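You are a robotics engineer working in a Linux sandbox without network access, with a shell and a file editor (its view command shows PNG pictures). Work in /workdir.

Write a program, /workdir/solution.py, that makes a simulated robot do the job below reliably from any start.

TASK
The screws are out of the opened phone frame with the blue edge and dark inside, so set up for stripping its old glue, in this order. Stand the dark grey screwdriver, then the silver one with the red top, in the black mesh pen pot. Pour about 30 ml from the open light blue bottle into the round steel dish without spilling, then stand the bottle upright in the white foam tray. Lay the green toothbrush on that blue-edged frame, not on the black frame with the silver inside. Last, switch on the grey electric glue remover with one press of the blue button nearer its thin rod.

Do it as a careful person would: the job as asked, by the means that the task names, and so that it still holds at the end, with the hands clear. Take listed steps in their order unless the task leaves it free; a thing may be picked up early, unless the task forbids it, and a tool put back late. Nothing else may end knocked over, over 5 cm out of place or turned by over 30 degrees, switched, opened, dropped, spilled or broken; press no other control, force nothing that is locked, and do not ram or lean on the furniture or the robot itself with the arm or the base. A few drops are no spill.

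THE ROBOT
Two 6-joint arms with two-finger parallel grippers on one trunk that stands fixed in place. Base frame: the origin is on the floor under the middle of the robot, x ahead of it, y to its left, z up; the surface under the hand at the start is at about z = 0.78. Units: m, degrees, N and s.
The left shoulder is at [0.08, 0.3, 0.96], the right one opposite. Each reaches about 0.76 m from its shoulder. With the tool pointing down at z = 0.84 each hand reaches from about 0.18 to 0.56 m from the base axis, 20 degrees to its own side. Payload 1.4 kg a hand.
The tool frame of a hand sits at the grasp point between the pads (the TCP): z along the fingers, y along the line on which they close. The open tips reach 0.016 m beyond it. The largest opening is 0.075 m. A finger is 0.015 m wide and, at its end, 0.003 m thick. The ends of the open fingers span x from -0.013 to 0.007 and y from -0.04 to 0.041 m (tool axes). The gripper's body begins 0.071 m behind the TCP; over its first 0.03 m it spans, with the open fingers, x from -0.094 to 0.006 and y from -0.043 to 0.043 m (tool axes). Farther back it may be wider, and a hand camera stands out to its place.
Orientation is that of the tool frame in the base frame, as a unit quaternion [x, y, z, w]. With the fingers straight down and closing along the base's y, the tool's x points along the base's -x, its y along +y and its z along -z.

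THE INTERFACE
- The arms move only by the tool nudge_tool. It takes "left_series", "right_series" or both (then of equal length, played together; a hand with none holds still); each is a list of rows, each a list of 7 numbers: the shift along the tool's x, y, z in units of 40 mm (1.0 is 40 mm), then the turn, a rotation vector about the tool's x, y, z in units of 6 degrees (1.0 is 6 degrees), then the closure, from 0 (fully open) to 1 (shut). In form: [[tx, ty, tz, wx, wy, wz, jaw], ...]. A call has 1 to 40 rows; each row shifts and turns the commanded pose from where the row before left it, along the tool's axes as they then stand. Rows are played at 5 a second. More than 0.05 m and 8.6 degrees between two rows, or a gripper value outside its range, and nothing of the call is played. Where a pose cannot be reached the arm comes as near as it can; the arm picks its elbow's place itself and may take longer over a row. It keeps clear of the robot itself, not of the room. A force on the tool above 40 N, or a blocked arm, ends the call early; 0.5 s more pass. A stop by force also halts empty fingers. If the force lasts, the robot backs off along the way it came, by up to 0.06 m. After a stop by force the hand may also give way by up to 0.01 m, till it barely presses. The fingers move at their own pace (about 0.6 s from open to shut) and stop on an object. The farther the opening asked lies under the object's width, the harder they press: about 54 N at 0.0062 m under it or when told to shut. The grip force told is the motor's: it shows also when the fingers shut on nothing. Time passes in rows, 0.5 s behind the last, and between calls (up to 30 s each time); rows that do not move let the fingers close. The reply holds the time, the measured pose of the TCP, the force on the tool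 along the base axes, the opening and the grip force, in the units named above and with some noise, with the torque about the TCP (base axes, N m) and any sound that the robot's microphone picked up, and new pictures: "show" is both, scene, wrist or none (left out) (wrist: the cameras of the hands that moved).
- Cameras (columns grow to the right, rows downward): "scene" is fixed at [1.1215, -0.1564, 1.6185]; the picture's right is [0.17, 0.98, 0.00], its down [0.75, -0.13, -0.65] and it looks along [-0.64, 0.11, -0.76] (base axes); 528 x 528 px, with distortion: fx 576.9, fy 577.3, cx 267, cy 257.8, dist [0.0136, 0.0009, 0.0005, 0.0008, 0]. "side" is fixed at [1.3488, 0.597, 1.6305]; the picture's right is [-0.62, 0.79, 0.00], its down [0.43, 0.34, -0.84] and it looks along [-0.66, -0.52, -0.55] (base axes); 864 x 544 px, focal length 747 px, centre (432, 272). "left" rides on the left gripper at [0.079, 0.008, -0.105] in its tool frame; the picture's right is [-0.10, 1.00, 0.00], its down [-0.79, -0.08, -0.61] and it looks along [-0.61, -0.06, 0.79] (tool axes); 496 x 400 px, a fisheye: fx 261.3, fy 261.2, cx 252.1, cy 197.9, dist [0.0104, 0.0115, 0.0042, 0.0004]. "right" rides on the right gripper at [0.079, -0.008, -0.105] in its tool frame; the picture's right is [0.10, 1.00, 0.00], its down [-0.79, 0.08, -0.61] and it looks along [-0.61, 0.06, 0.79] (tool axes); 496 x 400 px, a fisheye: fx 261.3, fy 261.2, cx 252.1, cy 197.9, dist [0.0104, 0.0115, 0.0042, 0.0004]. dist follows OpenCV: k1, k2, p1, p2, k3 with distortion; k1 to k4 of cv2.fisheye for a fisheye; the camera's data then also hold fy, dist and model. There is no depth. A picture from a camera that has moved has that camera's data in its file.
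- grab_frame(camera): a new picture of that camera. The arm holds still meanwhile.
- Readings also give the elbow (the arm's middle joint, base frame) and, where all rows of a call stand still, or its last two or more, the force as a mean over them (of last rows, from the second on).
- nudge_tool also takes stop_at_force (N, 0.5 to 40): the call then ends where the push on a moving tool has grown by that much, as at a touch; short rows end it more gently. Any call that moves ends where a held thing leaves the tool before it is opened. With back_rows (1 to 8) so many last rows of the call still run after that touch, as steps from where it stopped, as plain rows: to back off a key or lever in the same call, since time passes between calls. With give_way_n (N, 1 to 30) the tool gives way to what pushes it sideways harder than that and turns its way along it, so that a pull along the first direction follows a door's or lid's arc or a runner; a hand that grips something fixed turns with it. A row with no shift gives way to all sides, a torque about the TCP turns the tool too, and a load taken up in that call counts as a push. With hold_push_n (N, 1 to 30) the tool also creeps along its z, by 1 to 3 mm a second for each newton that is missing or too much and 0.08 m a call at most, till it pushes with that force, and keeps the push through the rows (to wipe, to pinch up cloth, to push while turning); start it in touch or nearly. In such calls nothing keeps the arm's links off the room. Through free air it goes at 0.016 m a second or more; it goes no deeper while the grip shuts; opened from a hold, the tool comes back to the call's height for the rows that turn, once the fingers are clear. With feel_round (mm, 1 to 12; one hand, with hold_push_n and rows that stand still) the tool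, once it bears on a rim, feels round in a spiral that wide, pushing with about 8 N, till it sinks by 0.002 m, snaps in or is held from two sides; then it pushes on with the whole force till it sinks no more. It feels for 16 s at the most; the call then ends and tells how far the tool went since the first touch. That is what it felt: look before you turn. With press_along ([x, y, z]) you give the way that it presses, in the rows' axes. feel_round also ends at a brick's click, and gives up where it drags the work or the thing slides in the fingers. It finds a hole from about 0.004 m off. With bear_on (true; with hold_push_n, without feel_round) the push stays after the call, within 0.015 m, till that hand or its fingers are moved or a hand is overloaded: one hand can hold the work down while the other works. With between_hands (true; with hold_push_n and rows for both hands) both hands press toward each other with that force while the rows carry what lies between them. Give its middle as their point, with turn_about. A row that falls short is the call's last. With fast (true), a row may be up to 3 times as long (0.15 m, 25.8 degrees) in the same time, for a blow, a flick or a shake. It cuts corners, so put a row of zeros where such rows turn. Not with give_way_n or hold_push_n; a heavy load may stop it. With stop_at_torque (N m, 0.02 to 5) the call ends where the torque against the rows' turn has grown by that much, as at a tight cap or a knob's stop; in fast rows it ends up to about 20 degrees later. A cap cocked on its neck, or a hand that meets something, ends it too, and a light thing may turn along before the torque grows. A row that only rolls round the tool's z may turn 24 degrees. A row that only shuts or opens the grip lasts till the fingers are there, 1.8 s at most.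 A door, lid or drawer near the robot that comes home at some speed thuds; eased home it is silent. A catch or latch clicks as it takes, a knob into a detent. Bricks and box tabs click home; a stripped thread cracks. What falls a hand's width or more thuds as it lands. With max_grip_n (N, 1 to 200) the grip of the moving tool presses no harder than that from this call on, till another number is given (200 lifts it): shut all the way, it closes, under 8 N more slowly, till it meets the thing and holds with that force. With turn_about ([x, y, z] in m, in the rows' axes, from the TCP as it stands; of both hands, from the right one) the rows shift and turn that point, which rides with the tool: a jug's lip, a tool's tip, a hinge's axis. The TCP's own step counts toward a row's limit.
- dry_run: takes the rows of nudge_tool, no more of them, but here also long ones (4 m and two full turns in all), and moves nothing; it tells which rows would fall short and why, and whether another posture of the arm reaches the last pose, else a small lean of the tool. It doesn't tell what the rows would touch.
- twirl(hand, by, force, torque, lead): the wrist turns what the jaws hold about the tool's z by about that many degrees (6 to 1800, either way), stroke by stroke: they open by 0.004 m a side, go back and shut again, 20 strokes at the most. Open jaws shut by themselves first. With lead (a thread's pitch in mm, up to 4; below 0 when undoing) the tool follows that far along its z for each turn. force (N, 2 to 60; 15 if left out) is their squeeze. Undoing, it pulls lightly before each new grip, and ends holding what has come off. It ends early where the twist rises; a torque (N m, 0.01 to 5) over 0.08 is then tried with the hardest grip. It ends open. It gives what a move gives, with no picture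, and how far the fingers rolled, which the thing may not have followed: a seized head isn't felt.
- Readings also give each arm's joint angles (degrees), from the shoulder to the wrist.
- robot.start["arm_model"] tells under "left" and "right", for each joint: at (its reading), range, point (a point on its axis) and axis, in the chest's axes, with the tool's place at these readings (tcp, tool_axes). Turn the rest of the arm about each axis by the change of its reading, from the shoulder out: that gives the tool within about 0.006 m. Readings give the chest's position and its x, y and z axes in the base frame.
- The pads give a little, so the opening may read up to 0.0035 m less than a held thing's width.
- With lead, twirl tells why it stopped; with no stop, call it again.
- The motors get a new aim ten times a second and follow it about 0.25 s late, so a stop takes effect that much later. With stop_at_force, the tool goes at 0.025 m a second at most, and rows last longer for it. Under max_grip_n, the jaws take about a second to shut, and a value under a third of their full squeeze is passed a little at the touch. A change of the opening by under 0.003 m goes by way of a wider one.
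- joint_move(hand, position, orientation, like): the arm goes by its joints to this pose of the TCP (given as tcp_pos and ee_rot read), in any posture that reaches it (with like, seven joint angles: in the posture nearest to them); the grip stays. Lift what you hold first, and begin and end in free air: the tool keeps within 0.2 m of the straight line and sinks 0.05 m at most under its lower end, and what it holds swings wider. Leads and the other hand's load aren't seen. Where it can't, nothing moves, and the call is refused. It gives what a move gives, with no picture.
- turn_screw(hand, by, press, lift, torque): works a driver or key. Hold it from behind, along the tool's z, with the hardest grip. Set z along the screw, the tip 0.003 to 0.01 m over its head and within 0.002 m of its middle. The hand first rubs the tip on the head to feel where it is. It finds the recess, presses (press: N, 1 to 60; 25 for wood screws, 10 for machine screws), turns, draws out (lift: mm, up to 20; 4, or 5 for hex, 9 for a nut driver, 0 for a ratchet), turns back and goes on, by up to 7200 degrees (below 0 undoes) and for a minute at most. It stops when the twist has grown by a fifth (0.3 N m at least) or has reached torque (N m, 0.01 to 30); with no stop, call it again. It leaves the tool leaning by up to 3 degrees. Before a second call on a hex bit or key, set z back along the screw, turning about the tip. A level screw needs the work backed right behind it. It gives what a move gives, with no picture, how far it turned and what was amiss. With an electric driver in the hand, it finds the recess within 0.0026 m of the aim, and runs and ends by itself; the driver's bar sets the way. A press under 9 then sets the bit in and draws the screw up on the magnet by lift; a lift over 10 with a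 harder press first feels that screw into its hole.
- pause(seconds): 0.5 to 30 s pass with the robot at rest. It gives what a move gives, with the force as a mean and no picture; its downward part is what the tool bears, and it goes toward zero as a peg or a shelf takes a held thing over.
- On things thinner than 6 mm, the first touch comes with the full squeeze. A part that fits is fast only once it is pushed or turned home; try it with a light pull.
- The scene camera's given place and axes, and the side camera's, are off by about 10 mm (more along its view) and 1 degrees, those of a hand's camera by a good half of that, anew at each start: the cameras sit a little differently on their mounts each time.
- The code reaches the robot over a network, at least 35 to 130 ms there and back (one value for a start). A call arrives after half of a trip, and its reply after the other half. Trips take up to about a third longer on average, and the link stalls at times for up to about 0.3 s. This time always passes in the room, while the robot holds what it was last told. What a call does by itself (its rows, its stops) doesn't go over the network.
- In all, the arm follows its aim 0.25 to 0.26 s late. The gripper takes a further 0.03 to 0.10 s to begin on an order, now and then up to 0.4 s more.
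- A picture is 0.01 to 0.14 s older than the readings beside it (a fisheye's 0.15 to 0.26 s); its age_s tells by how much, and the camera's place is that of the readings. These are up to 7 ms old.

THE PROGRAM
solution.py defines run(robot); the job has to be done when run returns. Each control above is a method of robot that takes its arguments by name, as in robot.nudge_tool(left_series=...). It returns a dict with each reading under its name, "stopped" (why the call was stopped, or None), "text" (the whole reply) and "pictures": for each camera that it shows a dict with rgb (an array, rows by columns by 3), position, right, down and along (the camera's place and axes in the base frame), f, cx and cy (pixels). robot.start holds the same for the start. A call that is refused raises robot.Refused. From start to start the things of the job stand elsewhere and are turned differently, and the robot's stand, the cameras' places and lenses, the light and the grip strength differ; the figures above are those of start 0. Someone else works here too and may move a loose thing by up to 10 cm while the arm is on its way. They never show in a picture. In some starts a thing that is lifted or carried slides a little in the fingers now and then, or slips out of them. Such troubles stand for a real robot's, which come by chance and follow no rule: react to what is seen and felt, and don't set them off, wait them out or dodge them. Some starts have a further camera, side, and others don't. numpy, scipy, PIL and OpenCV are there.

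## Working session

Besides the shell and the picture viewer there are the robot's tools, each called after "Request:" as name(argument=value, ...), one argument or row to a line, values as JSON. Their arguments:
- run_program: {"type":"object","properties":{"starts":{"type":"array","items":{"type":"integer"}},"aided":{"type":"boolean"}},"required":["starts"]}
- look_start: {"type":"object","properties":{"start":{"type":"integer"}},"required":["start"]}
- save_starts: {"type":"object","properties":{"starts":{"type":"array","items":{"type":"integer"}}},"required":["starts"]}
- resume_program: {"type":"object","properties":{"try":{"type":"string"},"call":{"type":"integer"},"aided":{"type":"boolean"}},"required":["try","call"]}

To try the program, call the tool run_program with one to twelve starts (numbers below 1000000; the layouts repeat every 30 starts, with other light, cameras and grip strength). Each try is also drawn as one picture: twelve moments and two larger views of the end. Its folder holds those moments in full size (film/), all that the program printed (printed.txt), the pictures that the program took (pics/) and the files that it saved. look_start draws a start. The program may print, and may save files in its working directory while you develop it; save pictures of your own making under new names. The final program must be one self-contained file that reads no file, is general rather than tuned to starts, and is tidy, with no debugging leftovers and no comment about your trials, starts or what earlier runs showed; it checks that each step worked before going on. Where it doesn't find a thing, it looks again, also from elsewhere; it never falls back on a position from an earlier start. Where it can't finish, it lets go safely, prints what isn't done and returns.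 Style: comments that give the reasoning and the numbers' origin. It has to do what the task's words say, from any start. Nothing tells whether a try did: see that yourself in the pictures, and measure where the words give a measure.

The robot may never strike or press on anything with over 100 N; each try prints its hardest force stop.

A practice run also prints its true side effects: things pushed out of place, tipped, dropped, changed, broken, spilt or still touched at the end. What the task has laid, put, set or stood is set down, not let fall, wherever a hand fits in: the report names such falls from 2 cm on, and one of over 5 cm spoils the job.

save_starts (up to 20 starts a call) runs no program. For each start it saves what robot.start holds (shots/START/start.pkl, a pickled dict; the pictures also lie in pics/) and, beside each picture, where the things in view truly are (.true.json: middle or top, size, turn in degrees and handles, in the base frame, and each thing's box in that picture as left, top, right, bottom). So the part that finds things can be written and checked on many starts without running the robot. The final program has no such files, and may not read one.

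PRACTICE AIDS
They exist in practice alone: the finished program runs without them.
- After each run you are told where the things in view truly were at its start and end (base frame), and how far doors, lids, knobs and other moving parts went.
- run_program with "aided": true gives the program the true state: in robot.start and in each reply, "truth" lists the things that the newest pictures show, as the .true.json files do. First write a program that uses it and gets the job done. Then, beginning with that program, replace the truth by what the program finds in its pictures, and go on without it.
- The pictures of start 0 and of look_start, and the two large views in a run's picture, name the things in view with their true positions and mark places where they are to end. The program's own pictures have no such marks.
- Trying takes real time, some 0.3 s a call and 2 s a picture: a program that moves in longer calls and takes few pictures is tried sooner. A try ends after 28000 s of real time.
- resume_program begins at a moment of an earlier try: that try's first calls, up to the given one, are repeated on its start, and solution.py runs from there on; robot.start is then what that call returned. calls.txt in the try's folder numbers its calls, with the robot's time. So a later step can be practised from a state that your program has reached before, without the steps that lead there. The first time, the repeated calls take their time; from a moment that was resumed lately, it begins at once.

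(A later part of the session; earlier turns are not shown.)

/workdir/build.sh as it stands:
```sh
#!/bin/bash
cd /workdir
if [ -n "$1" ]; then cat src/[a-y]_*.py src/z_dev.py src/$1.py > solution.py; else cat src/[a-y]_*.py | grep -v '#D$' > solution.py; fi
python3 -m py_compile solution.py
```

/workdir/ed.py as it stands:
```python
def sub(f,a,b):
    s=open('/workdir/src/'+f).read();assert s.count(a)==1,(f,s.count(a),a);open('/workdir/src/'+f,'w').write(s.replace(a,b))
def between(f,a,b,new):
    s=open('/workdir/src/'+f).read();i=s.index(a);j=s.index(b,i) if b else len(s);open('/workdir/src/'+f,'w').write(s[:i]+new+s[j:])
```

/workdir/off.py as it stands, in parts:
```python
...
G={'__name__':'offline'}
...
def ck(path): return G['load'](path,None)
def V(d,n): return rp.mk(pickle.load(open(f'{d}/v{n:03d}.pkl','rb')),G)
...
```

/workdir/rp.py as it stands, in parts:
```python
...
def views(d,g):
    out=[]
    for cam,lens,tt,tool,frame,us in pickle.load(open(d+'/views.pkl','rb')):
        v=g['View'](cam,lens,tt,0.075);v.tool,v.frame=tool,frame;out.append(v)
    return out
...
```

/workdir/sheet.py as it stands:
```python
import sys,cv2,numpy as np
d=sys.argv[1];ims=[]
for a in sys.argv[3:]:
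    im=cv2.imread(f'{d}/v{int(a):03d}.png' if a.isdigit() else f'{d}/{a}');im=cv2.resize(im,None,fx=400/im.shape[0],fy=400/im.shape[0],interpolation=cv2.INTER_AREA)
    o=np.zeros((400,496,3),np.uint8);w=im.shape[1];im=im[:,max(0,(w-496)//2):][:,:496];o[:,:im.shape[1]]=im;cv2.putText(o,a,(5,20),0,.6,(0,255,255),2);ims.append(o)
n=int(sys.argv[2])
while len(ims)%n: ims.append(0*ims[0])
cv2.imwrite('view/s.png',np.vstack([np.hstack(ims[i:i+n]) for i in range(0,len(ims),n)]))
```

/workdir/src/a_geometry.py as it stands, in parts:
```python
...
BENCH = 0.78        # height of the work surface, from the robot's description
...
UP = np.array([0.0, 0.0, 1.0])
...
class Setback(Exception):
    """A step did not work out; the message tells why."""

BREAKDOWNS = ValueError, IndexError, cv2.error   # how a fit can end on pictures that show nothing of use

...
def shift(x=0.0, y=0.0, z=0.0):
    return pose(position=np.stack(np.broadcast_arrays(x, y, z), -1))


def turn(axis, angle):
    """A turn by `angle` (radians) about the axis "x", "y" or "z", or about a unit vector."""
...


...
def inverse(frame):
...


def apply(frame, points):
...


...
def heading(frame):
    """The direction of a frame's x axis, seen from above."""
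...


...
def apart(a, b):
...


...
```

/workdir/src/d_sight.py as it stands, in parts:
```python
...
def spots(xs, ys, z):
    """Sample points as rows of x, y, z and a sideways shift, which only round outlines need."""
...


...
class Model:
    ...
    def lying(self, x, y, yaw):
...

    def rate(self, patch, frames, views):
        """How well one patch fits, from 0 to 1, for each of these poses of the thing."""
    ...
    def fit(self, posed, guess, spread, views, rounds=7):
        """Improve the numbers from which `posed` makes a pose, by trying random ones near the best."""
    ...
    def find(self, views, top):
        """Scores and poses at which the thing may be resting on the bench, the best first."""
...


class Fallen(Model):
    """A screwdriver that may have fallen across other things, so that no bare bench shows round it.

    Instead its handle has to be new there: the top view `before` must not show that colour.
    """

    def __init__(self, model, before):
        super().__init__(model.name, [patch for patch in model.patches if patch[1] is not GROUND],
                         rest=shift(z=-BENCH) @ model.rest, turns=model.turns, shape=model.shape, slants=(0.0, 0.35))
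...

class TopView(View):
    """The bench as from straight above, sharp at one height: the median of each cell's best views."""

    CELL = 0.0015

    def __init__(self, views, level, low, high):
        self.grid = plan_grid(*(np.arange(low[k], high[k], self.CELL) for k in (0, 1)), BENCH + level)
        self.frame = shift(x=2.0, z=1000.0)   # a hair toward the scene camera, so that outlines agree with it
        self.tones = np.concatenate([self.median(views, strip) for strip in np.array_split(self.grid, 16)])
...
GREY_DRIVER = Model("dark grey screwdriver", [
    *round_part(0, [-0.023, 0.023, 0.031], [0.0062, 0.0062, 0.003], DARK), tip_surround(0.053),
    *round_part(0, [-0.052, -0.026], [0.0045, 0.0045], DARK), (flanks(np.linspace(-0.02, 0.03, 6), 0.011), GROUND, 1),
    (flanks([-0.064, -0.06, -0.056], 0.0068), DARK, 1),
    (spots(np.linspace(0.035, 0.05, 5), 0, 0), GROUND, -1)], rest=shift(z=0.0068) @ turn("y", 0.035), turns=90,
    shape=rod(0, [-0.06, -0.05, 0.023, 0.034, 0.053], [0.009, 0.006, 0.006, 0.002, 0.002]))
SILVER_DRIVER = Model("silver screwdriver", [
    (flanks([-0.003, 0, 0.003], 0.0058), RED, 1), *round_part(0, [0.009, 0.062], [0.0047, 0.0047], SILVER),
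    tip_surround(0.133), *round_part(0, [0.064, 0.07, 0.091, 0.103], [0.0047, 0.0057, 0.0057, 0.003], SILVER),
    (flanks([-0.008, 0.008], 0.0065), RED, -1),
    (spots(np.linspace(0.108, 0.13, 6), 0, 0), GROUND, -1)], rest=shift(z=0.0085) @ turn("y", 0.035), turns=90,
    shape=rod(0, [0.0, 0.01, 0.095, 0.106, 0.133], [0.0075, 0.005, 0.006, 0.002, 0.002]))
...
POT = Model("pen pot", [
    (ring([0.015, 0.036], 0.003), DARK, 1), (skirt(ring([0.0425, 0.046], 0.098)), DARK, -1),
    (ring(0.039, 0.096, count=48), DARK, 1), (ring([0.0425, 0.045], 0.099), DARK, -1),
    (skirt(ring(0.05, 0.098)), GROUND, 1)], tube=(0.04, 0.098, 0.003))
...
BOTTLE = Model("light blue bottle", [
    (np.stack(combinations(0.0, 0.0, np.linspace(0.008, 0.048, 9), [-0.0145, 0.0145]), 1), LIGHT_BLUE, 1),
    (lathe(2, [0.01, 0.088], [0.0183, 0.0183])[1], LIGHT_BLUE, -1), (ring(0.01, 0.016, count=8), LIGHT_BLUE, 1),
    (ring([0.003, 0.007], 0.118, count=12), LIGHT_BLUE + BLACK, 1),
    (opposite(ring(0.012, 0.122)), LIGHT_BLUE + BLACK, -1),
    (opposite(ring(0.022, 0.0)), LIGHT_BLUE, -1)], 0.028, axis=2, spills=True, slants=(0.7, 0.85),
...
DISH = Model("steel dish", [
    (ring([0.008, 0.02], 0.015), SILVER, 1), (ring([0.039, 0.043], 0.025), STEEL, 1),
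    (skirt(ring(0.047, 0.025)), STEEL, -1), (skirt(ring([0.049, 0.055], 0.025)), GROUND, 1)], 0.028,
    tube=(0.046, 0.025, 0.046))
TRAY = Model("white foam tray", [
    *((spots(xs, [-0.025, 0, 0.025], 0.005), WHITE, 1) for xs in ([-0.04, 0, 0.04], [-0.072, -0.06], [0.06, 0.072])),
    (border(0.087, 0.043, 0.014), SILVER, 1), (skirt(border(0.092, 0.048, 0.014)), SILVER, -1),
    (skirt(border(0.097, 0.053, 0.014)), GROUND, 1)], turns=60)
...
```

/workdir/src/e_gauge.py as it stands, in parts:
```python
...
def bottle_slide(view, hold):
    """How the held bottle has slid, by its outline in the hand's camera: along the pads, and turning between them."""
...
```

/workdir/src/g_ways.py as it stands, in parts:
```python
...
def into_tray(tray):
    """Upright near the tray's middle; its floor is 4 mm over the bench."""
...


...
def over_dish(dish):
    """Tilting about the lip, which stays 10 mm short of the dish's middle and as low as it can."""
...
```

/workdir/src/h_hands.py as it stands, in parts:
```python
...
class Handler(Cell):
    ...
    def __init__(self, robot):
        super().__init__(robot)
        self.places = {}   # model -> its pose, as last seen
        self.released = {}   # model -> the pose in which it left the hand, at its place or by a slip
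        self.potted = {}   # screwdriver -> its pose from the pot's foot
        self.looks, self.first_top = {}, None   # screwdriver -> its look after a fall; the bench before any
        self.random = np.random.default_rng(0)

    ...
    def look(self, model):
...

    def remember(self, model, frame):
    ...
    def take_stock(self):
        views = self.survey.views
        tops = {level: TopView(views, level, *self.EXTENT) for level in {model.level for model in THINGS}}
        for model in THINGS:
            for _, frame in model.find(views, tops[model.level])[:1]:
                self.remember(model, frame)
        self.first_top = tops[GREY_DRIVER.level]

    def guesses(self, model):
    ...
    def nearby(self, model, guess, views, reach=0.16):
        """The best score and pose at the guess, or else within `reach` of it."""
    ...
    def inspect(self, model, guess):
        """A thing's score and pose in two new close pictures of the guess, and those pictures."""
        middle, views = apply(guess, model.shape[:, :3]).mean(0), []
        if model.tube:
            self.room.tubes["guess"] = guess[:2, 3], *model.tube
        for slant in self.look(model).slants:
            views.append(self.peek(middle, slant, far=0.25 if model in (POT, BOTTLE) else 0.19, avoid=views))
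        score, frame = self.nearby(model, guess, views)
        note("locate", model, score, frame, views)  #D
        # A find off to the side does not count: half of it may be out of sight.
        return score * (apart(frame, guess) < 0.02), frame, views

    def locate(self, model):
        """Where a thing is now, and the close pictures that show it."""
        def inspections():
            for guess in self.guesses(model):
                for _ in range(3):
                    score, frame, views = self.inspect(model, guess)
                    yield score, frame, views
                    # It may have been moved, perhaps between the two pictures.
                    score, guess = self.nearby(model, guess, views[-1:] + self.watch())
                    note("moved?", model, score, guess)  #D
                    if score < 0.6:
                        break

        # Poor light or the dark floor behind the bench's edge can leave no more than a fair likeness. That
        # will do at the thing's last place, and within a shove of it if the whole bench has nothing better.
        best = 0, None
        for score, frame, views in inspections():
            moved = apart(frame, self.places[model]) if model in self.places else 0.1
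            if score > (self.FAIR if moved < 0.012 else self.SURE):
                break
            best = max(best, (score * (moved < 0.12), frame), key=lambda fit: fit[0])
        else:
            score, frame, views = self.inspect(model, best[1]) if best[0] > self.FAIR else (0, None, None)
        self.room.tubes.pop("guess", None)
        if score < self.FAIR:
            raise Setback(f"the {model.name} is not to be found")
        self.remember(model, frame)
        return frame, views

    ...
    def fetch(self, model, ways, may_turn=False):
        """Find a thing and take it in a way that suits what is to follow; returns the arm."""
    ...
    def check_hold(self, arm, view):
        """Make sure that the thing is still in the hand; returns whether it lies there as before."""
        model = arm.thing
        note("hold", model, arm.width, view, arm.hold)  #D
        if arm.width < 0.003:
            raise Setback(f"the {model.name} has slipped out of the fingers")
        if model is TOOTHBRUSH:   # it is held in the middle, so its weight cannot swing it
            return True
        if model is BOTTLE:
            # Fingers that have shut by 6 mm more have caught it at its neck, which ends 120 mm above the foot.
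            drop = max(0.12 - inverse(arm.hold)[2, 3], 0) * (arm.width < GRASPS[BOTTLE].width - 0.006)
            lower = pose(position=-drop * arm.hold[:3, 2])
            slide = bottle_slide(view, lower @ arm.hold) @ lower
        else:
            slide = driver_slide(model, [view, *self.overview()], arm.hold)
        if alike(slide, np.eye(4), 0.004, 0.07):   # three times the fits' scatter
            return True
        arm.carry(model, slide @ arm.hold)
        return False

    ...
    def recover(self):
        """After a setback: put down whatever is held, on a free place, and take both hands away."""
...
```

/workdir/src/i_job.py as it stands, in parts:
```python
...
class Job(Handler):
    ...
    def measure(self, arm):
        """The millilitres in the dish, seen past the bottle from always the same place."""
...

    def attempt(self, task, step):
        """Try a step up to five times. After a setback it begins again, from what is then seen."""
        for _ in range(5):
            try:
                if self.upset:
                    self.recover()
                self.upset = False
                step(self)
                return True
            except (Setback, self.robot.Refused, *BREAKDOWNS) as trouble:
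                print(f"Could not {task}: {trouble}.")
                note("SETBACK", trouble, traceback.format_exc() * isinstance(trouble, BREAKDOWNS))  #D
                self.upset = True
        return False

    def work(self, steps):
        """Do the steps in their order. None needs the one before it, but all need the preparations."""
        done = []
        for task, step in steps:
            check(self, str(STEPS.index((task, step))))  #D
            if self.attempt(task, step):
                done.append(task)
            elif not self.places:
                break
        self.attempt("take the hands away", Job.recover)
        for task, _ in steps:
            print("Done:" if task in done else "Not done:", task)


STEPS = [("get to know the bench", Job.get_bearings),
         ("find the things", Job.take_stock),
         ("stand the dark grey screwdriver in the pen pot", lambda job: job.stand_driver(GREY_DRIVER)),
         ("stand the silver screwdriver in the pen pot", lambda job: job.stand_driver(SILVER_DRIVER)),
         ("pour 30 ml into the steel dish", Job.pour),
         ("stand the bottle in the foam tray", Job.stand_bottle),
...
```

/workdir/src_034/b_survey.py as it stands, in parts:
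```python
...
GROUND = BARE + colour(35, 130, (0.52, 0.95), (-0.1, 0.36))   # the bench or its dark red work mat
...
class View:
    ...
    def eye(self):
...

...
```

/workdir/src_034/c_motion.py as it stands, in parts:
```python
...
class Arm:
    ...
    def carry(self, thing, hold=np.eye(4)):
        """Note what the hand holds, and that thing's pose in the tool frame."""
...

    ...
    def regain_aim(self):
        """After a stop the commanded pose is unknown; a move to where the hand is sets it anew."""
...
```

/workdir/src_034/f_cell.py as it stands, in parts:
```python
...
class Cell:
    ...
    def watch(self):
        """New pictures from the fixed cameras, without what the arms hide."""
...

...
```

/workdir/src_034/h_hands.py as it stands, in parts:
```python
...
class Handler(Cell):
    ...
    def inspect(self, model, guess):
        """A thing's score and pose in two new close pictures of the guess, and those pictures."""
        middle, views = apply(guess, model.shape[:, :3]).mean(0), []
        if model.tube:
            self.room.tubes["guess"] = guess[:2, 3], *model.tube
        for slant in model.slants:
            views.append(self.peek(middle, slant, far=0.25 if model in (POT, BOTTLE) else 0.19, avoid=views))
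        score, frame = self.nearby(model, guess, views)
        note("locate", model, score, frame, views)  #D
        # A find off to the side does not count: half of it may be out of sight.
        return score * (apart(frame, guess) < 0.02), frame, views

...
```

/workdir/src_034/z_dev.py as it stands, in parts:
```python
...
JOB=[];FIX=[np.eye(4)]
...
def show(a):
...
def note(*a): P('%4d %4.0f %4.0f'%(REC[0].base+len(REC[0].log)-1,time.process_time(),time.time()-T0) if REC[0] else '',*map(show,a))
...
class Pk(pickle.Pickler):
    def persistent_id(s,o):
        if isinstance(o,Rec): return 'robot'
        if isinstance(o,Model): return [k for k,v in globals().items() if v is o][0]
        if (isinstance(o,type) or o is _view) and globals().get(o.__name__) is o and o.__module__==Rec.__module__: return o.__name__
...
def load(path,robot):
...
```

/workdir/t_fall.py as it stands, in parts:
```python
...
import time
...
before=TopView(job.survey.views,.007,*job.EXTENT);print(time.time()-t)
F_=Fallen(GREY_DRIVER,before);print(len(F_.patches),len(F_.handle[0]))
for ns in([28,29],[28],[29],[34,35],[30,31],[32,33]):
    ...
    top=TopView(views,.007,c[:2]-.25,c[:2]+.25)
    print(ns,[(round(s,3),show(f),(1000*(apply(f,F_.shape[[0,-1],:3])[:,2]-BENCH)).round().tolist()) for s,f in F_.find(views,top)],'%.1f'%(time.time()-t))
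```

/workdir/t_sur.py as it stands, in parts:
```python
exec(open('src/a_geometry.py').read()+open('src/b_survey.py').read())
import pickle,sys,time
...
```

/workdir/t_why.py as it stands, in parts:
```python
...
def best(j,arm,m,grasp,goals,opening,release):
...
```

```bash
cd /workdir; cat > /tmp/e4.py <<'EOF'
from ed import *
between('h_hands.py','''        if model is BOTTLE:
            # Fingers that''','''        else:
            slide = driver_slide''','''        if model is BOTTLE:
            height = inverse(arm.hold)[2, 3]
            if height < 0.1 and arm.width < 0.03:   # the body is 36 mm wide; the neck is 17 mm, and ends 120 mm up
                hanging = arm.hold @ shift(z=height - 0.12)
                arm.carry(model, bottle_slide(view, hanging) @ hanging)
                raise Setback("the bottle has slipped, and hangs by its neck")
            slide = bottle_slide(view, arm.hold)
''')
between('d_sight.py','class Fallen(Model):','class TopView(View):','''class Strayed(Model):
    """A screwdriver that may have been dropped or pushed onto other things, so that no bare bench shows round it.

    If the plain model does not fit, the handle has to be new there instead: not in the top view from `before`.
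    """

    def __init__(self, plain, before):
        super().__init__(plain.name, [patch for patch in plain.patches if patch[1] is not GROUND],
                         rest=shift(z=-BENCH) @ plain.rest, turns=plain.turns)
        self.plain, self.before = plain, before
        self.handle = max((patch for patch in self.patches if patch[2] > 0), key=lambda patch: len(patch[0]))

    def age(self, frames):
        """From 0, where nothing had the handle's colour before, to 1."""
        return self.rate(self.handle, frames, [self.before])

    def score(self, frames, views):
        return super().score(frames, views) - 0.6 * (self.age(frames) - 0.5).clip(0)

    def sift(self, cells, views, top, budget):
        guesses = super().sift(cells, views, top, budget)
        return guesses[self.age(self.lying(*guesses.T[:3])) < 0.7] if len(guesses) else guesses

    def candidates(self, views, top):
        return self.plain.candidates(views, top) + super().candidates(views, top)

    def refit(self, frame, views, spread=0.002, rounds=7):
        plain, ends = self.plain.refit(frame, views, spread, rounds), self.plain.shape[[0, -1], :3]
        if plain[0] > 0.8:
            return plain

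        def posed(x, y, yaw, head, tip):
            """Either end may lie higher than on the bench."""
            slope = np.arctan2(abs(head) - abs(tip), ends[1, 0] - ends[0, 0])
            return shift(z=abs(head) + np.sin(slope) * ends[0, 0]) @ self.lying(x, y, yaw) @ turn("y", slope)
        guess = np.r_[frame[:2, 3], heading(frame), apply(frame, ends)[:, 2] - apply(self.rest, ends)[:, 2]]
        score, guess = self.fit(posed, guess, [spread, spread, 12 * spread, 0.005, 0.005], views[:6], rounds)
        return (score, posed(*guess)) if score > plain[0] else plain


''')
sub('h_hands.py','''        self.looks, self.first_top = {}, None   # screwdriver -> its look after a fall; the bench before any
''','''        self.looks = {}   # model -> the one to seek it by, where that differs
''')
sub('h_hands.py','''        self.first_top = tops[GREY_DRIVER.level]
''','''        self.looks = {model: Strayed(model, tops[model.level]) for model in (GREY_DRIVER, SILVER_DRIVER)}
''')
sub('h_hands.py','for slant in self.look(model).slants:','for slant in model.slants:')
sub('h_hands.py','''        # A find off to the side does not count: half of it may be out of sight.
        return score * (apart(frame, guess) < 0.02), frame, views
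''','''        return score, frame, views
''')
sub('h_hands.py','''                    yield score, frame, views
                    # It may have been moved, perhaps between the two pictures.
                    score, guess = self.nearby(model, guess, views[-1:] + self.watch())
                    note("moved?", model, score, guess)  #D
                    if score < 0.6:
                        break
''','''                    if apart(frame, guess) < 0.02:   # off to the side, half of it may be out of sight
                        yield score, frame, views
                    if score < self.SURE:   # it may have been moved, perhaps between the two pictures
                        score, frame = self.nearby(model, guess, views[-1:] + self.watch())
                    note("moved?", model, score, frame)  #D
                    if score < 0.6:
                        break
                    guess = frame
''')
sub('h_hands.py','''            score, frame, views = self.inspect(model, best[1]) if best[0] > self.FAIR else (0, None, None)
''','''            score, frame, views = self.inspect(model, best[1]) if best[0] > self.FAIR else (0, None, None)
            if score and apart(frame, best[1]) > 0.02:
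                score = 0
''')
sub('z_dev.py','if isinstance(o,Model): return [k for k,v in globals().items() if v is o][0]','if type(o) is Model: return [k for k,v in globals().items() if v is o][0]')
EOF
PYTHONPATH=. python3 /tmp/e4.py; sed -i 's/F_=Fallen/F_=Strayed/; s/F_.shape/GREY_DRIVER.shape/' t_fall.py; python3 t_fall.py; sed -n 120,150p src/c_motion.py; sed -n 1,45p src/f_cell.py; grep -n "^10[0-4]\|^16[6-9]" runs/035_start114/calls.txt runs/035_start116/calls.txt | cut -c1-140; cat src/z_res.py
```

```text
    slide 0.4888 (6.8 0.0 10.9 |0) -7.2059 -1.8774
55 moved [[44.  0. 43.]] grip 0.12821422286465228
1.8121156692504883
5 40
[28, 29] [(np.float64(0.845), '(534.3 308.4 787.0 |35)', [9.0, 5.0]), (np.float64(0.835), '(536.6 311.3 787.5 |37)', [9.0, 6.0]), (np.float64(0.701), '(591.8 148.6 787.1 |-105)', [9.0, 6.0])] 4.2
[28] [(np.float64(0.864), '(538.2 311.2 789.8 |36)', [11.0, 9.0]), (np.float64(0.864), '(538.2 311.2 789.8 |36)', [11.0, 9.0]), (np.float64(0.745), '(516.6 296.2 787.5 |-146)', [10.0, 5.0])] 3.3
[29] [(np.float64(0.732), '(340.9 339.7 786.8 |88)', [9.0, 5.0]), (np.float64(0.694), '(336.9 361.7 786.8 |-79)', [9.0, 5.0]), (np.float64(0.682), '(338.8 362.4 786.8 |93)', [9.0, 5.0])] 3.6
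[34, 35] [(np.float64(0.753), '(350.2 -85.3 786.8 |88)', [9.0, 5.0]), (np.float64(0.748), '(465.9 -308.1 786.8 |4)', [9.0, 5.0]), (np.float64(0.723), '(350.9 -277.0 787.3 |92)', [9.0, 6.0])] 4.6
[30, 31] [(np.float64(0.841), '(532.3 309.2 787.4 |38)', [10.0, 5.0]), (np.float64(0.722), '(513.1 391.1 786.8 |49)', [9.0, 5.0]), (np.float64(0.715), '(510.8 388.4 786.8 |50)', [9.0, 5.0])] 3.6
[32, 33] [(np.float64(0.802), '(537.6 311.3 786.9 |36)', [9.0, 5.0]), (np.float64(0.686), '(480.9 316.7 786.8 |-142)', [9.0, 5.0]), (np.float64(0.677), '(514.1 391.4 786.8 |48)', [9.0, 5.0])] 6.5
BEAM = np.array([[-0.17, -0.45, 0.6], [0.175, 0.45, 0.875]])
NOTHING = np.zeros((0, 4))
# Paces, as metres and degrees in a row.
STEADY, LOADED, GENTLE, CREEP = (0.04, 8.0), (0.025, 5.0), (0.012, 3.0), (0.006, 1.5)
SAFE_TILT = 56   # degrees; the bottle's narrow neck keeps even a full load in up to about 70


class Arm:
    def __init__(self, robot, side, survey, room):
        self.robot, self.side, self.survey, self.room = robot, side, survey, room
        self.chain, self.reply = survey.chains[side], robot.start
        self.other = None
        # High and drawn in, where the hand hides nothing and is clear of the tallest thing.
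        self.rest = shift(0.27, self.chain.base[1], BENCH + 0.33) @ turn("y", -0.6) @ DOWN
        self.aim = self.told             # the commanded pose, which the rows add up from
        self.opening = self.width        # the commanded opening
        self.random = np.random.default_rng(0)
        self.carry(None)

    def carry(self, thing, hold=np.eye(4)):
        """Note what the hand holds, and that thing's pose in the tool frame."""
        self.thing, self.hold = thing, hold
        self.load = carried(hold, thing.shape) if thing else NOTHING
        # The bottle is the only load that the soft joints feel: it adds a degree to the shoulder's sag.
        self.spills = bool(thing and thing.spills)
        self.sag = np.radians([0, 1.1 * self.spills, 0, 0, 0, 0])

    # -- readings

    @property
    def told(self):


# ---------------------------------------------------------------------------
# Getting to know the bench
# ---------------------------------------------------------------------------

class Cell:
    """The robot at its bench: both arms, the calibration and the obstacles."""

    def __init__(self, robot):
        self.robot, self.room = robot, Room()
        self.survey = Survey({side: Chain(robot.start, side) for side in SIDES})
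        self.arms = {side: Arm(robot, side, self.survey, self.room) for side in SIDES}
        self.arms["left"].other, self.arms["right"].other = self.arms["right"], self.arms["left"]
        self.fixed = [camera for camera in ("scene", "side") if camera in robot.start["pictures"]]

    def overview(self):
        """New pictures from the fixed cameras."""
        return [self.survey.place(View(camera, self.robot.grab_frame(camera=camera)["pictures"][camera]))
                for camera in self.fixed]

    def park(self, arm):
        if apart(arm.tool, arm.rest) > 0.03:
            arm.travel(arm.rest)

    def rise(self, arm):
        """Leave the start posture. Nothing is known of the bench yet, so the way is upward."""
        rest, straight = arm.chain.backward(arm.rest), arm.chain.backward(shift(z=0.04) @ arm.tool)
        # A tightly folded arm has its camera against itself: it leans back as a whole and stretches its wrist.
        folded = arm.q + np.radians([[0, -12, 0, 0, 0, 0], [0, -12, 0, -15, 0, 0]])
        for first in (straight[None], folded):
            # The elbow has to open before the wrist bends.
            path = np.vstack([first, np.r_[rest[:3], min(first[-1, 3], rest[3]), rest[4:]], rest])
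            if not np.isnan(path).any() and arm.allowed(path):
                return arm.drive(path)
        self.park(arm)

    def look_round(self, arm, count):
        """Take pictures of the bench from postures as unlike each other as possible."""
        survey = self.survey
        mine = [view for view in survey.views if view.camera == arm.side]
        tried = [np.nan_to_num(arm.chain.backward(view.tool)) for view in mine]
        size = 2500
        tools = (shift(*arm.chain.base[:2]) @ turn("z", arm.random.uniform(-1.3, 1.3, size))
                 @ shift(x=arm.random.uniform(0.25, 0.55, size), z=BENCH + arm.random.uniform(0.14, 0.36, size))
runs/035_start114/calls.txt:100:100 227.3 s grab_frame
runs/035_start114/calls.txt:101:101 227.5 s grab_frame
runs/035_start114/calls.txt:102:102 233.2 s nudge_tool
runs/035_start114/calls.txt:103:103 234.0 s joint_move
runs/035_start114/calls.txt:104:104 236.1 s nudge_tool
runs/035_start114/calls.txt:166:166 391.4 s nudge_tool
runs/035_start114/calls.txt:167:167 392.2 s nudge_tool
runs/035_start114/calls.txt:168:168 397.8 s nudge_tool
runs/035_start114/calls.txt:169:169 398.6 s nudge_tool
runs/035_start116/calls.txt:100:100 227.4 s nudge_tool
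runs/035_start116/calls.txt:101:101 231.7 s nudge_tool
runs/035_start116/calls.txt:102:102 245.2 s nudge_tool
runs/035_start116/calls.txt:103:103 245.3 s grab_frame
runs/035_start116/calls.txt:104:104 245.3 s grab_frame
runs/035_start116/calls.txt:166:166 349.1 s nudge_tool
runs/035_start116/calls.txt:167:167 349.8 s nudge_tool
runs/035_start116/calls.txt:168:168 352.3 s nudge_tool
runs/035_start116/calls.txt:169:169 353.1 s nudge_tool
def exp(robot):
    job=load('/workdir/runs/032_start104/ck_4.pkl',robot);JOB.append(job)
    job.fetch(BOTTLE,[over_dish(job.locate(DISH)[0]), into_tray(job.locate(TRAY)[0])])
    print('taken')
```

```bash
cd /workdir; cat > src/z_res.py <<'EOF'
def exp(robot):
    neck=robot.start['time']>300
    job=load('/workdir/runs/035_start116/ck_4.pkl' if neck else '/workdir/runs/035_start114/ck_2.pkl',robot);JOB.append(job)
    robot.base=169 if neck else 103
    top=TopView(job.survey.views,.007,*job.EXTENT);job.looks={m:Strayed(m,top) for m in(GREY_DRIVER,SILVER_DRIVER)}
    for arm in job.arms.values():
        if arm.side+'_tcp_pos' in robot.start: arm.reply=robot.start;arm.regain_aim()
    if neck:
        arm=job.arms['right'];arm.opening=0.0
        tool=pickle.load(open('/workdir/runs/035_start116/v054.pkl','rb'))[3]
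        job.remember(BOTTLE,BOTTLE.lying(.6395,-.1987,0));hold=inverse(tool)@job.places[BOTTLE];hold[1,3]=0
        arm.carry(BOTTLE,hold);job.room.tubes.pop(BOTTLE.name,None)
        try: job.check_hold(arm,arm.look())
        except Setback as e: print(e);job.upset=True
        def again(job):
            arm=job.fetch(BOTTLE,[over_dish(job.locate(DISH)[0]), into_tray(job.locate(TRAY)[0])]);print('taken',job.measure(arm))
        job.attempt('take',again)
    else:
        arm=job.arms['left'];arm.opening=0.0;job.remember(POT,POT.lying(.4903,.1243,0))
        arm.carry(GREY_DRIVER,inverse(arm.tool)@GREY_DRIVER.lying(.50,.27,0)@shift(z=.1));job.upset=True
        job.work(STEPS[2:3])
EOF
./build.sh z_res
```

```text
(no output)
```

Request:
resume_program(
  try="035_start114",
  call=103,
  aided=true,
)

```text
start 114: the program ran to its end; ended at 1283 s after 336 calls; force stops 0; side effects: none; picture: runs/036_start114/film.png
truly, at the start (base frame, m): grey precision screwdriver middle [0.395, 0.214, 0.787], turned 125.0 degrees; pen pot middle [0.503, 0.071, 0.829], turned 3.0 degrees; silver precision screwdriver middle [0.486, 0.312, 0.786], turned -148.0 degrees; alcohol bottle middle [0.629, -0.277, 0.841], turned -28.0 degrees; steel screw dish middle [0.64, -0.12, 0.792], turned -90.0 degrees; foam screen tray top [0.72, -0.27, 0.784], turned -90.0 degrees; cleaning toothbrush middle [0.528, 0.218, 0.786], turned -56.0 degrees; blue phone frame middle [0.448, -0.08, 0.786], turned -123.0 degrees; glue remover power button middle [0.454, -0.171, 0.807], slid to -0.0 (shut 0.0, open 0.002); black phone frame middle [0.433, -0.344, 0.784], turned -90.0 degrees; glue remover speed button middle [0.413, -0.173, 0.807], slid to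 -0.0 (shut 0.0, open 0.002); contact cleaner can middle [0.446, -0.447, 0.896], turned 154.0 degrees; electric glue remover middle [0.421, -0.173, 0.794], turned 3.0 degrees; peeled screen film middle [0.511, -0.263, 0.78], its own corners [[0.436, -0.217, 0.78], [0.428, -0.283, 0.78], [0.588, -0.315, 0.78], [0.591, -0.243, 0.781]], 100% lying open; grey screwdriver swivel top middle [0.429, 0.165, 0.789], turned to -0.0 degrees (shut 0.0, open 360.0); screen glue tube middle [0.517, 0.366, 0.79], turned -138.0 degrees
truly, at the end (base frame, m): grey precision screwdriver middle [0.53, 0.31, 0.79], turned 42.0 degrees; pen pot middle [0.488, 0.12, 0.829], turned 1.0 degrees; silver precision screwdriver middle [0.486, 0.312, 0.786], turned -148.0 degrees; alcohol bottle middle [0.629, -0.277, 0.841], turned -28.0 degrees; steel screw dish middle [0.64, -0.12, 0.792], turned -90.0 degrees; foam screen tray top [0.72, -0.27, 0.784], turned -90.0 degrees; cleaning toothbrush middle [0.538, 0.22, 0.786], turned -65.0 degrees; blue phone frame middle [0.448, -0.08, 0.786], turned -123.0 degrees; glue remover power button middle [0.454, -0.171, 0.807], slid to -0.0 (shut 0.0, open 0.002); contact cleaner spray button middle [0.446, -0.447, 1.021], slid to -0.0 (shut 0.0, open 0.002); contact cleaner can middle [0.446, -0.447, 0.896], turned 154.0 degrees; glue remover speed button middle [0.413, -0.173, 0.807], slid to -0.0 (shut 0.0, open 0.002); black phone frame middle [0.433, -0.344, 0.784], turned -90.0 degrees; electric glue remover middle [0.421, -0.173, 0.794], turned 3.0 degrees; grey screwdriver swivel top middle [0.486, 0.271, 0.798], turned to 0.5 degrees (shut 0.0, open 360.0); phone middle [0.445, 0.46, 0.784], turned -82.0 degrees
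truly, parts that move: glue remover power button slides from 0 (shut) to 2 (open) mm: -0 at the start, -0 to -0 on the way, -0 at the end; glue remover speed button slides from 0 (shut) to 2 (open) mm: -0 at the start, -0 to -0 on the way, -0 at the end; grey screwdriver swivel top turns from 0 (shut) to 360 (open) degrees: -0 at the start, -0 to 4.5 on the way, 0.5 at the end; glue remover rod turns from 0 (shut) to 360 (open) degrees: 0 at the start, 0 to 0 on the way, 0 at the end; contact cleaner spray button slides from 0 (shut) to 2 (open) mm: -0 at the start, -0 to -0 on the way, -0 at the end; tweezers spring leg turns from 0 (shut) to 3 (open) degrees: -0 at the start, -0 to -0 on the way, -0 at the end; screen heater dial turns from 0 (shut) to 180 (open) degrees: 0 at the start, 0 to 0 on the way, 0 at the end; silver screwdriver swivel top turns from 0 (shut) to 360 (open) degrees: -0 at the start, -0 to -0 on the way, -0 at the end
Could not stand the dark grey screwdriver in the pen pot: something is in the way of the fingers at the dark grey screwdriver.
Could not stand the dark grey screwdriver in the pen pot: something is in the way of the fingers at the dark grey screwdriver.
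Could not stand the dark grey screwdriver in the pen pot: the left arm did not finish its move (stopped in row 1 (left hand): the held thing left the tool; the commanded pose is now the measured one).
Could not stand the dark grey screwdriver in the pen pot: the dark grey screwdriver is not to be found.
Could not stand the dark grey screwdriver in the pen pot: the dark grey screwdriver is not to be found.
Not done: stand the dark grey screwdriver in the pen pot
```

```bash
cd /workdir; grep -v "plan \|near " runs/036_start114/out.txt | head -48 | cut -c1-170; n=$(grep -m1 -o "hover.*<v[0-9]*" runs/036_start114/out.txt | grep -o "[0-9]*$" | sed 's/^0*//'); m=$(grep -m1 -o "shut.*<v[0-9]*" runs/036_start114/out.txt | grep -o "[0-9]*$" | sed 's/^0*//'); python3 sheet.py runs/036_start114 3 $n $((m-1)) $m
```

```text
== checkpoint 2 call 105 rss 325
 110    7  319 locate pen pot 0.9067 (490.1 124.4 780.0 |0) <v001 left> <v002 left>
 114   16  341 locate dark grey screwdriver 0.8484 (536.4 310.4 787.1 |36) <v003 left> <v004 left>
 114   16  341 moved? dark grey screwdriver 0.8484 (536.4 310.4 787.1 |36)
 118   24  365 locate dark grey screwdriver 0.7999 (540.0 311.9 787.2 |35) <v005 left> <v006 left>
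 120   31  381 moved? dark grey screwdriver 0.7894 (535.3 310.1 786.9 |37)
 124   39  405 locate dark grey screwdriver 0.7931 (540.2 311.9 787.1 |35) <v007 left> <v008 left>
 126   46  420 moved? dark grey screwdriver 0.7902 (534.2 309.8 787.4 |37)
 129   57  442 guess dark grey screwdriver 0.7724 (540.9 310.5 787.1 |30)
 133   60  471 locate dark grey screwdriver 0.8119 (538.8 310.8 787.7 |34) <v009 left> <v010 left>
 138   62  486 hover dark grey screwdriver 0.7873 (536.4 308.9 787.8 |34) 0.0031 <v011 left>
   [truth] cleaning toothbrush [0.526, 0.217, 0.786] -> [0.531, 0.218, 0.786] -59.0 1 call 143
   [truth] grey precision screwdriver [0.526, 0.298, 0.789] -> [0.53, 0.299, 0.789] 36.0 134 call 144
 146   62  499 down dark grey screwdriver 0.0056 (490.8 273.8 801.1 |-145)
 146   62  499 SETBACK something is in the way of the fingers at the dark grey screwdriver 
 153   65  524 locate pen pot 0.8911 (489.8 124.4 780.0 |0) <v012 left> <v013 left>
 157   73  547 locate dark grey screwdriver 0.7887 (545.2 315.6 787.0 |35) <v014 left> <v015 left>
 162   75  569 hover dark grey screwdriver 0.7424 (542.7 312.9 787.3 |35) 0.0039 <v016 left>
   [truth] grey precision screwdriver [0.53, 0.299, 0.789] -> [0.535, 0.303, 0.789] 35.0 134 call 167
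   [truth] cleaning toothbrush [0.531, 0.218, 0.786] -> [0.535, 0.221, 0.786] -61.0 1 call 167
 170   75  591 down dark grey screwdriver 0.0055 (496.8 277.7 801.0 |-144)
 170   75  591 SETBACK something is in the way of the fingers at the dark grey screwdriver 
 177   78  628 locate pen pot 0.8744 (490.6 124.5 780.0 |0) <v017 left> <v018 left>
 181   87  654 locate dark grey screwdriver 0.7775 (550.2 318.5 787.0 |38) <v019 left> <v020 left>
 186   89  676 hover dark grey screwdriver 0.7470 (548.1 317.4 787.9 |38) 0.0030 <v021 left>
   [truth] grey precision screwdriver [0.535, 0.303, 0.789] -> [0.542, 0.305, 0.789] 39.0 135 call 192
   [truth] cleaning toothbrush [0.535, 0.221, 0.786] -> [0.539, 0.219, 0.786] -67.0 1 call 192
 195   89  703 down dark grey screwdriver 0.0032 (501.1 278.9 800.1 |-142)
 197   89  714 shut dark grey screwdriver 0.0169 <v022 left>
   [held] 198 err [22.  1. 11.] tilt 92 3.1 w 0.0184
   [held] 199 err [25.  5. 17.] tilt 46 3.1 w 0.0
   [call 199] stopped in row 1 (left hand): the held thing left the tool; the commanded pose is now the measured one {}
 200   89  727 SETBACK the left arm did not finish its move (stopped in row 1 (left hand): the held thing left the tool; the commanded pose is now the measured one) 
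 206   92  747 locate pen pot 0.9340 (489.6 124.3 780.0 |0) <v023 left> <v024 left>
 210  100  770 locate dark grey screwdriver 0.7087 (479.0 316.6 786.8 |-142) <v025 left> <v026 left>
 212  106  788 moved? dark grey screwdriver 0.6790 (481.1 432.6 786.8 |6)
 216  113  815 locate dark grey screwdriver 0.7049 (515.2 394.8 787.0 |49) <v027 left> <v028 left>
 218  118  831 moved? dark grey screwdriver 0.6561 (508.6 285.1 787.2 |-68)
 222  125  860 locate dark grey screwdriver 0.6964 (522.5 257.4 788.2 |128) <v029 left> <v030 left>
 224  131  875 moved? dark grey screwdriver 0.7213 (477.0 316.3 786.8 |-141)
 227  143  901 guess dark grey screwdriver 0.7149 (528.1 315.8 786.8 |37)
 231  152  941 locate dark grey screwdriver 0.7338 (528.5 314.9 787.4 |43) <v031 left> <v032 left>
 233  159  961 moved? dark grey screwdriver 0.7048 (471.9 429.7 786.8 |4)
 237  167  991 locate dark grey screwdriver 0.7384 (499.6 278.5 787.2 |-123) <v033 left> <v034 left>
 239  173 1007 moved? dark grey screwdriver 0.7477 (540.8 541.6 791.8 |-96)
 243  182 1032 locate dark grey screwdriver 0.6874 (541.3 543.7 794.6 |-101) <v035 left> <v036 left>
 245  188 1050 moved? dark grey screwdriver 0.7645 (540.6 541.5 794.0 |-97)
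 245  188 1050 guess dark grey screwdriver 0.7089 (465.6 -307.7 786.8 |4)
```

View /workdir/view/s.png

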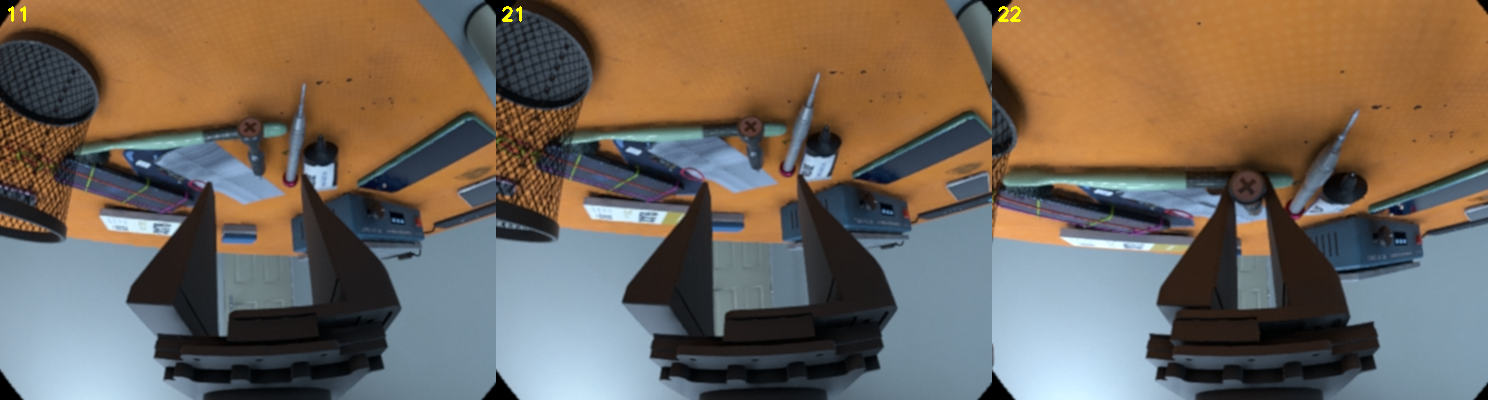

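```bash
cd /workdir; cat > /tmp/e5.py <<'EOF'
from ed import *
sub('d_sight.py','''        guess = np.r_[frame[:2, 3], heading(frame), apply(frame, ends)[:, 2] - apply(self.rest, ends)[:, 2]]
        score, guess = self.fit(posed, guess, [spread, spread, 12 * spread, 0.005, 0.005], views[:6], rounds)
        return (score, posed(*guess)) if score > plain[0] else plain
''','''        # One picture cannot tell heights, so they stay; more can, and the small things here are about 10 mm thick.
        lifts = [apply(frame, ends)[:, 2] - apply(self.rest, ends)[:, 2]] + [(0.01, 0), (0, 0.01)] * (len(views) > 1)
        fits = [self.fit(posed, np.r_[frame[:2, 3], heading(frame), lift],
                         [2 * spread, 2 * spread, 12 * spread, 0.003, 0.003], views, rounds) for lift in lifts]
        return max(plain, *((score, posed(*numbers)) for score, numbers in fits), key=lambda fit: fit[0])
''')
sub('a_geometry.py','''BREAKDOWNS =''','''class Lost(Setback):
    """A thing has been sought all over the bench, in vain."""


BREAKDOWNS =''')
sub('h_hands.py','raise Setback(f"the {model.name} is not to be found")','raise Lost(f"the {model.name} is not to be found")')
between('i_job.py','    def attempt(self, task, step):','    def work(self, steps):','''    def attempt(self, task, step):
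        """Try a step up to five times. After a setback it begins again, from what is then seen."""
        searches = 0
        for _ in range(5):
            try:
                if self.upset:
                    self.recover()
                self.upset = False
                step(self)
                return True
            except (Setback, self.robot.Refused, *BREAKDOWNS) as trouble:
                print(f"Could not {task}: {trouble}.")
                note("SETBACK", trouble, traceback.format_exc() * isinstance(trouble, BREAKDOWNS))  #D
                self.upset = True
                searches += isinstance(trouble, Lost)
                if searches == 2:   # a third search of the whole bench would show nothing new
                    break
        return False

''')
EOF
PYTHONPATH=. python3 /tmp/e5.py; cat > t_fall2.py <<'EOF'
from off import *
import time
G['note']=lambda *a:None
job=ck('runs/035_start114/ck_2.pkl');F_=Strayed(GREY_DRIVER,TopView(job.survey.views,.007,*job.EXTENT))
d='runs/036_start114'
print('true origin about (529,306), then (533,307), (538,311), (533,318); cap z 18')
for ns,g in(([3,4],(536,310,36)),([5,6],(536,310,36)),([9,10],(540,310,30)),([14,15],(539,311,34)),([19,20],(545,315,35)),([31,32],(528,315,37))):
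    views=[V(d,n) for n in ns];t=time.time();s,f=F_.refit(F_.lying(g[0]/1e3,g[1]/1e3,np.radians(g[2])),views,.003)
    print(ns,round(s,3),show(f),(1000*(apply(f,GREY_DRIVER.shape[[0,-1],:3])-BENCH*UP)).round().tolist(),'%.1f'%(time.time()-t))
    if ns==[9,10]:
        s,f=F_.refit(f,[V(d,11)],.004);print('  hover',round(s,3),show(f),(1000*(apply(f,GREY_DRIVER.shape[[0,-1],:3])-BENCH*UP)).round().tolist())
for ns in([25,26],[27,28],[35,36]):
    views=[V(d,n) for n in ns];c=views[0].eye+views[0].frame[:3,2]*(BENCH-views[0].eye[2])/views[0].frame[2,2];t=time.time()
    top=TopView(views,.007,c[:2]-.2,c[:2]+.2)
    print(ns,[(float(round(s,3)),show(f)) for s,f in F_.find(views,top)],'%.1f'%(time.time()-t))
EOF
timeout 100 python3 t_fall2.py
```

```text
true origin about (529,306), then (533,307), (538,311), (533,318); cap z 18
[3, 4] 0.853 (538.0 310.8 786.9 |35) [[489.0, 276.0, 9.0], [581.0, 342.0, 5.0]] 0.2
[5, 6] 0.8 (539.8 311.7 786.9 |35) [[491.0, 278.0, 9.0], [583.0, 342.0, 5.0]] 0.2
[9, 10] 0.809 (538.7 310.8 787.4 |34) [[489.0, 277.0, 10.0], [583.0, 341.0, 5.0]] 0.2
  hover 0.79 (535.4 308.4 788.1 |34) [[486.0, 275.0, 11.0], [579.0, 338.0, 5.0]]
[14, 15] 0.789 (545.2 315.4 787.0 |34) [[496.0, 281.0, 9.0], [589.0, 345.0, 5.0]] 0.2
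[19, 20] 0.776 (550.2 318.3 786.9 |38) [[503.0, 282.0, 9.0], [592.0, 351.0, 5.0]] 0.2
[31, 32] 0.732 (528.7 314.7 787.3 |42) [[484.0, 274.0, 10.0], [568.0, 350.0, 5.0]] 0.2
[25, 26] [(0.734, '(515.0 436.6 792.9 |-163)'), (0.724, '(475.2 426.6 794.5 |6)'), (0.709, '(478.8 316.6 786.8 |-142)')] 4.8
[27, 28] [(0.748, '(446.7 625.5 791.9 |-106)'), (0.734, '(448.1 624.2 791.9 |-101)'), (0.701, '(511.7 391.1 787.2 |50)')] 4.7
[35, 36] [(0.677, '(461.9 706.4 786.8 |80)'), (0.646, '(416.0 495.9 787.0 |-175)'), (0.643, '(543.7 477.5 787.1 |-98)')] 5.4
```

```bash
cd /workdir; cat > /tmp/e6.py <<'EOF'
from ed import *
sub('d_sight.py','''        super().__init__(plain.name, [patch for patch in plain.patches if patch[1] is not GROUND],
                         rest=shift(z=-BENCH) @ plain.rest, turns=plain.turns)
''','''        # With no ground round the tip, it is the end of the cap's colour that fixes it lengthwise.
        behind = spots(plain.shape[0, 0] - plain.shape[0, 3] - np.array([0, 0.003]), [-0.005, 0, 0.005], 0)
        patches = [patch for patch in plain.patches if patch[1] is not GROUND] + [(behind, plain.patches[0][1], -1)]
        super().__init__(plain.name, patches, rest=shift(z=-BENCH) @ plain.rest, turns=plain.turns)
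''')
EOF
PYTHONPATH=. python3 /tmp/e6.py; timeout 100 python3 t_fall2.py
```

```text
true origin about (529,306), then (533,307), (538,311), (533,318); cap z 18
[3, 4] 0.818 (529.4 305.0 786.9 |34) [[480.0, 271.0, 9.0], [573.0, 335.0, 5.0]] 0.2
[5, 6] 0.808 (525.8 303.2 790.6 |35) [[477.0, 269.0, 17.0], [569.0, 333.0, 5.0]] 0.2
[9, 10] 0.701 (529.5 305.8 790.6 |28) [[477.0, 278.0, 16.0], [576.0, 330.0, 5.0]] 0.2
  hover 0.834 (526.8 302.3 791.5 |33) [[477.0, 269.0, 18.0], [571.0, 331.0, 6.0]]
[14, 15] 0.801 (530.2 306.4 790.1 |35) [[481.0, 272.0, 16.0], [574.0, 336.0, 5.0]] 0.2
[19, 20] 0.79 (536.3 308.3 790.5 |38) [[489.0, 272.0, 17.0], [578.0, 340.0, 5.0]] 0.2
[31, 32] 0.769 (529.0 315.3 790.6 |42) [[485.0, 275.0, 17.0], [568.0, 351.0, 5.0]] 0.2
[25, 26] [(0.711, '(514.0 439.4 786.8 |-164)'), (0.709, '(478.8 316.6 786.8 |-142)'), (0.691, '(524.2 258.5 791.4 |129)')] 5.1
[27, 28] [(0.732, '(511.5 390.7 787.2 |49)'), (0.73, '(508.7 387.6 787.1 |50)'), (0.711, '(469.8 324.0 792.0 |-111)')] 4.8
[35, 36] [(0.7, '(433.8 435.7 791.2 |-88)'), (0.677, '(461.9 706.4 786.8 |80)'), (0.667, '(396.1 710.6 789.8 |178)')] 5.6
```

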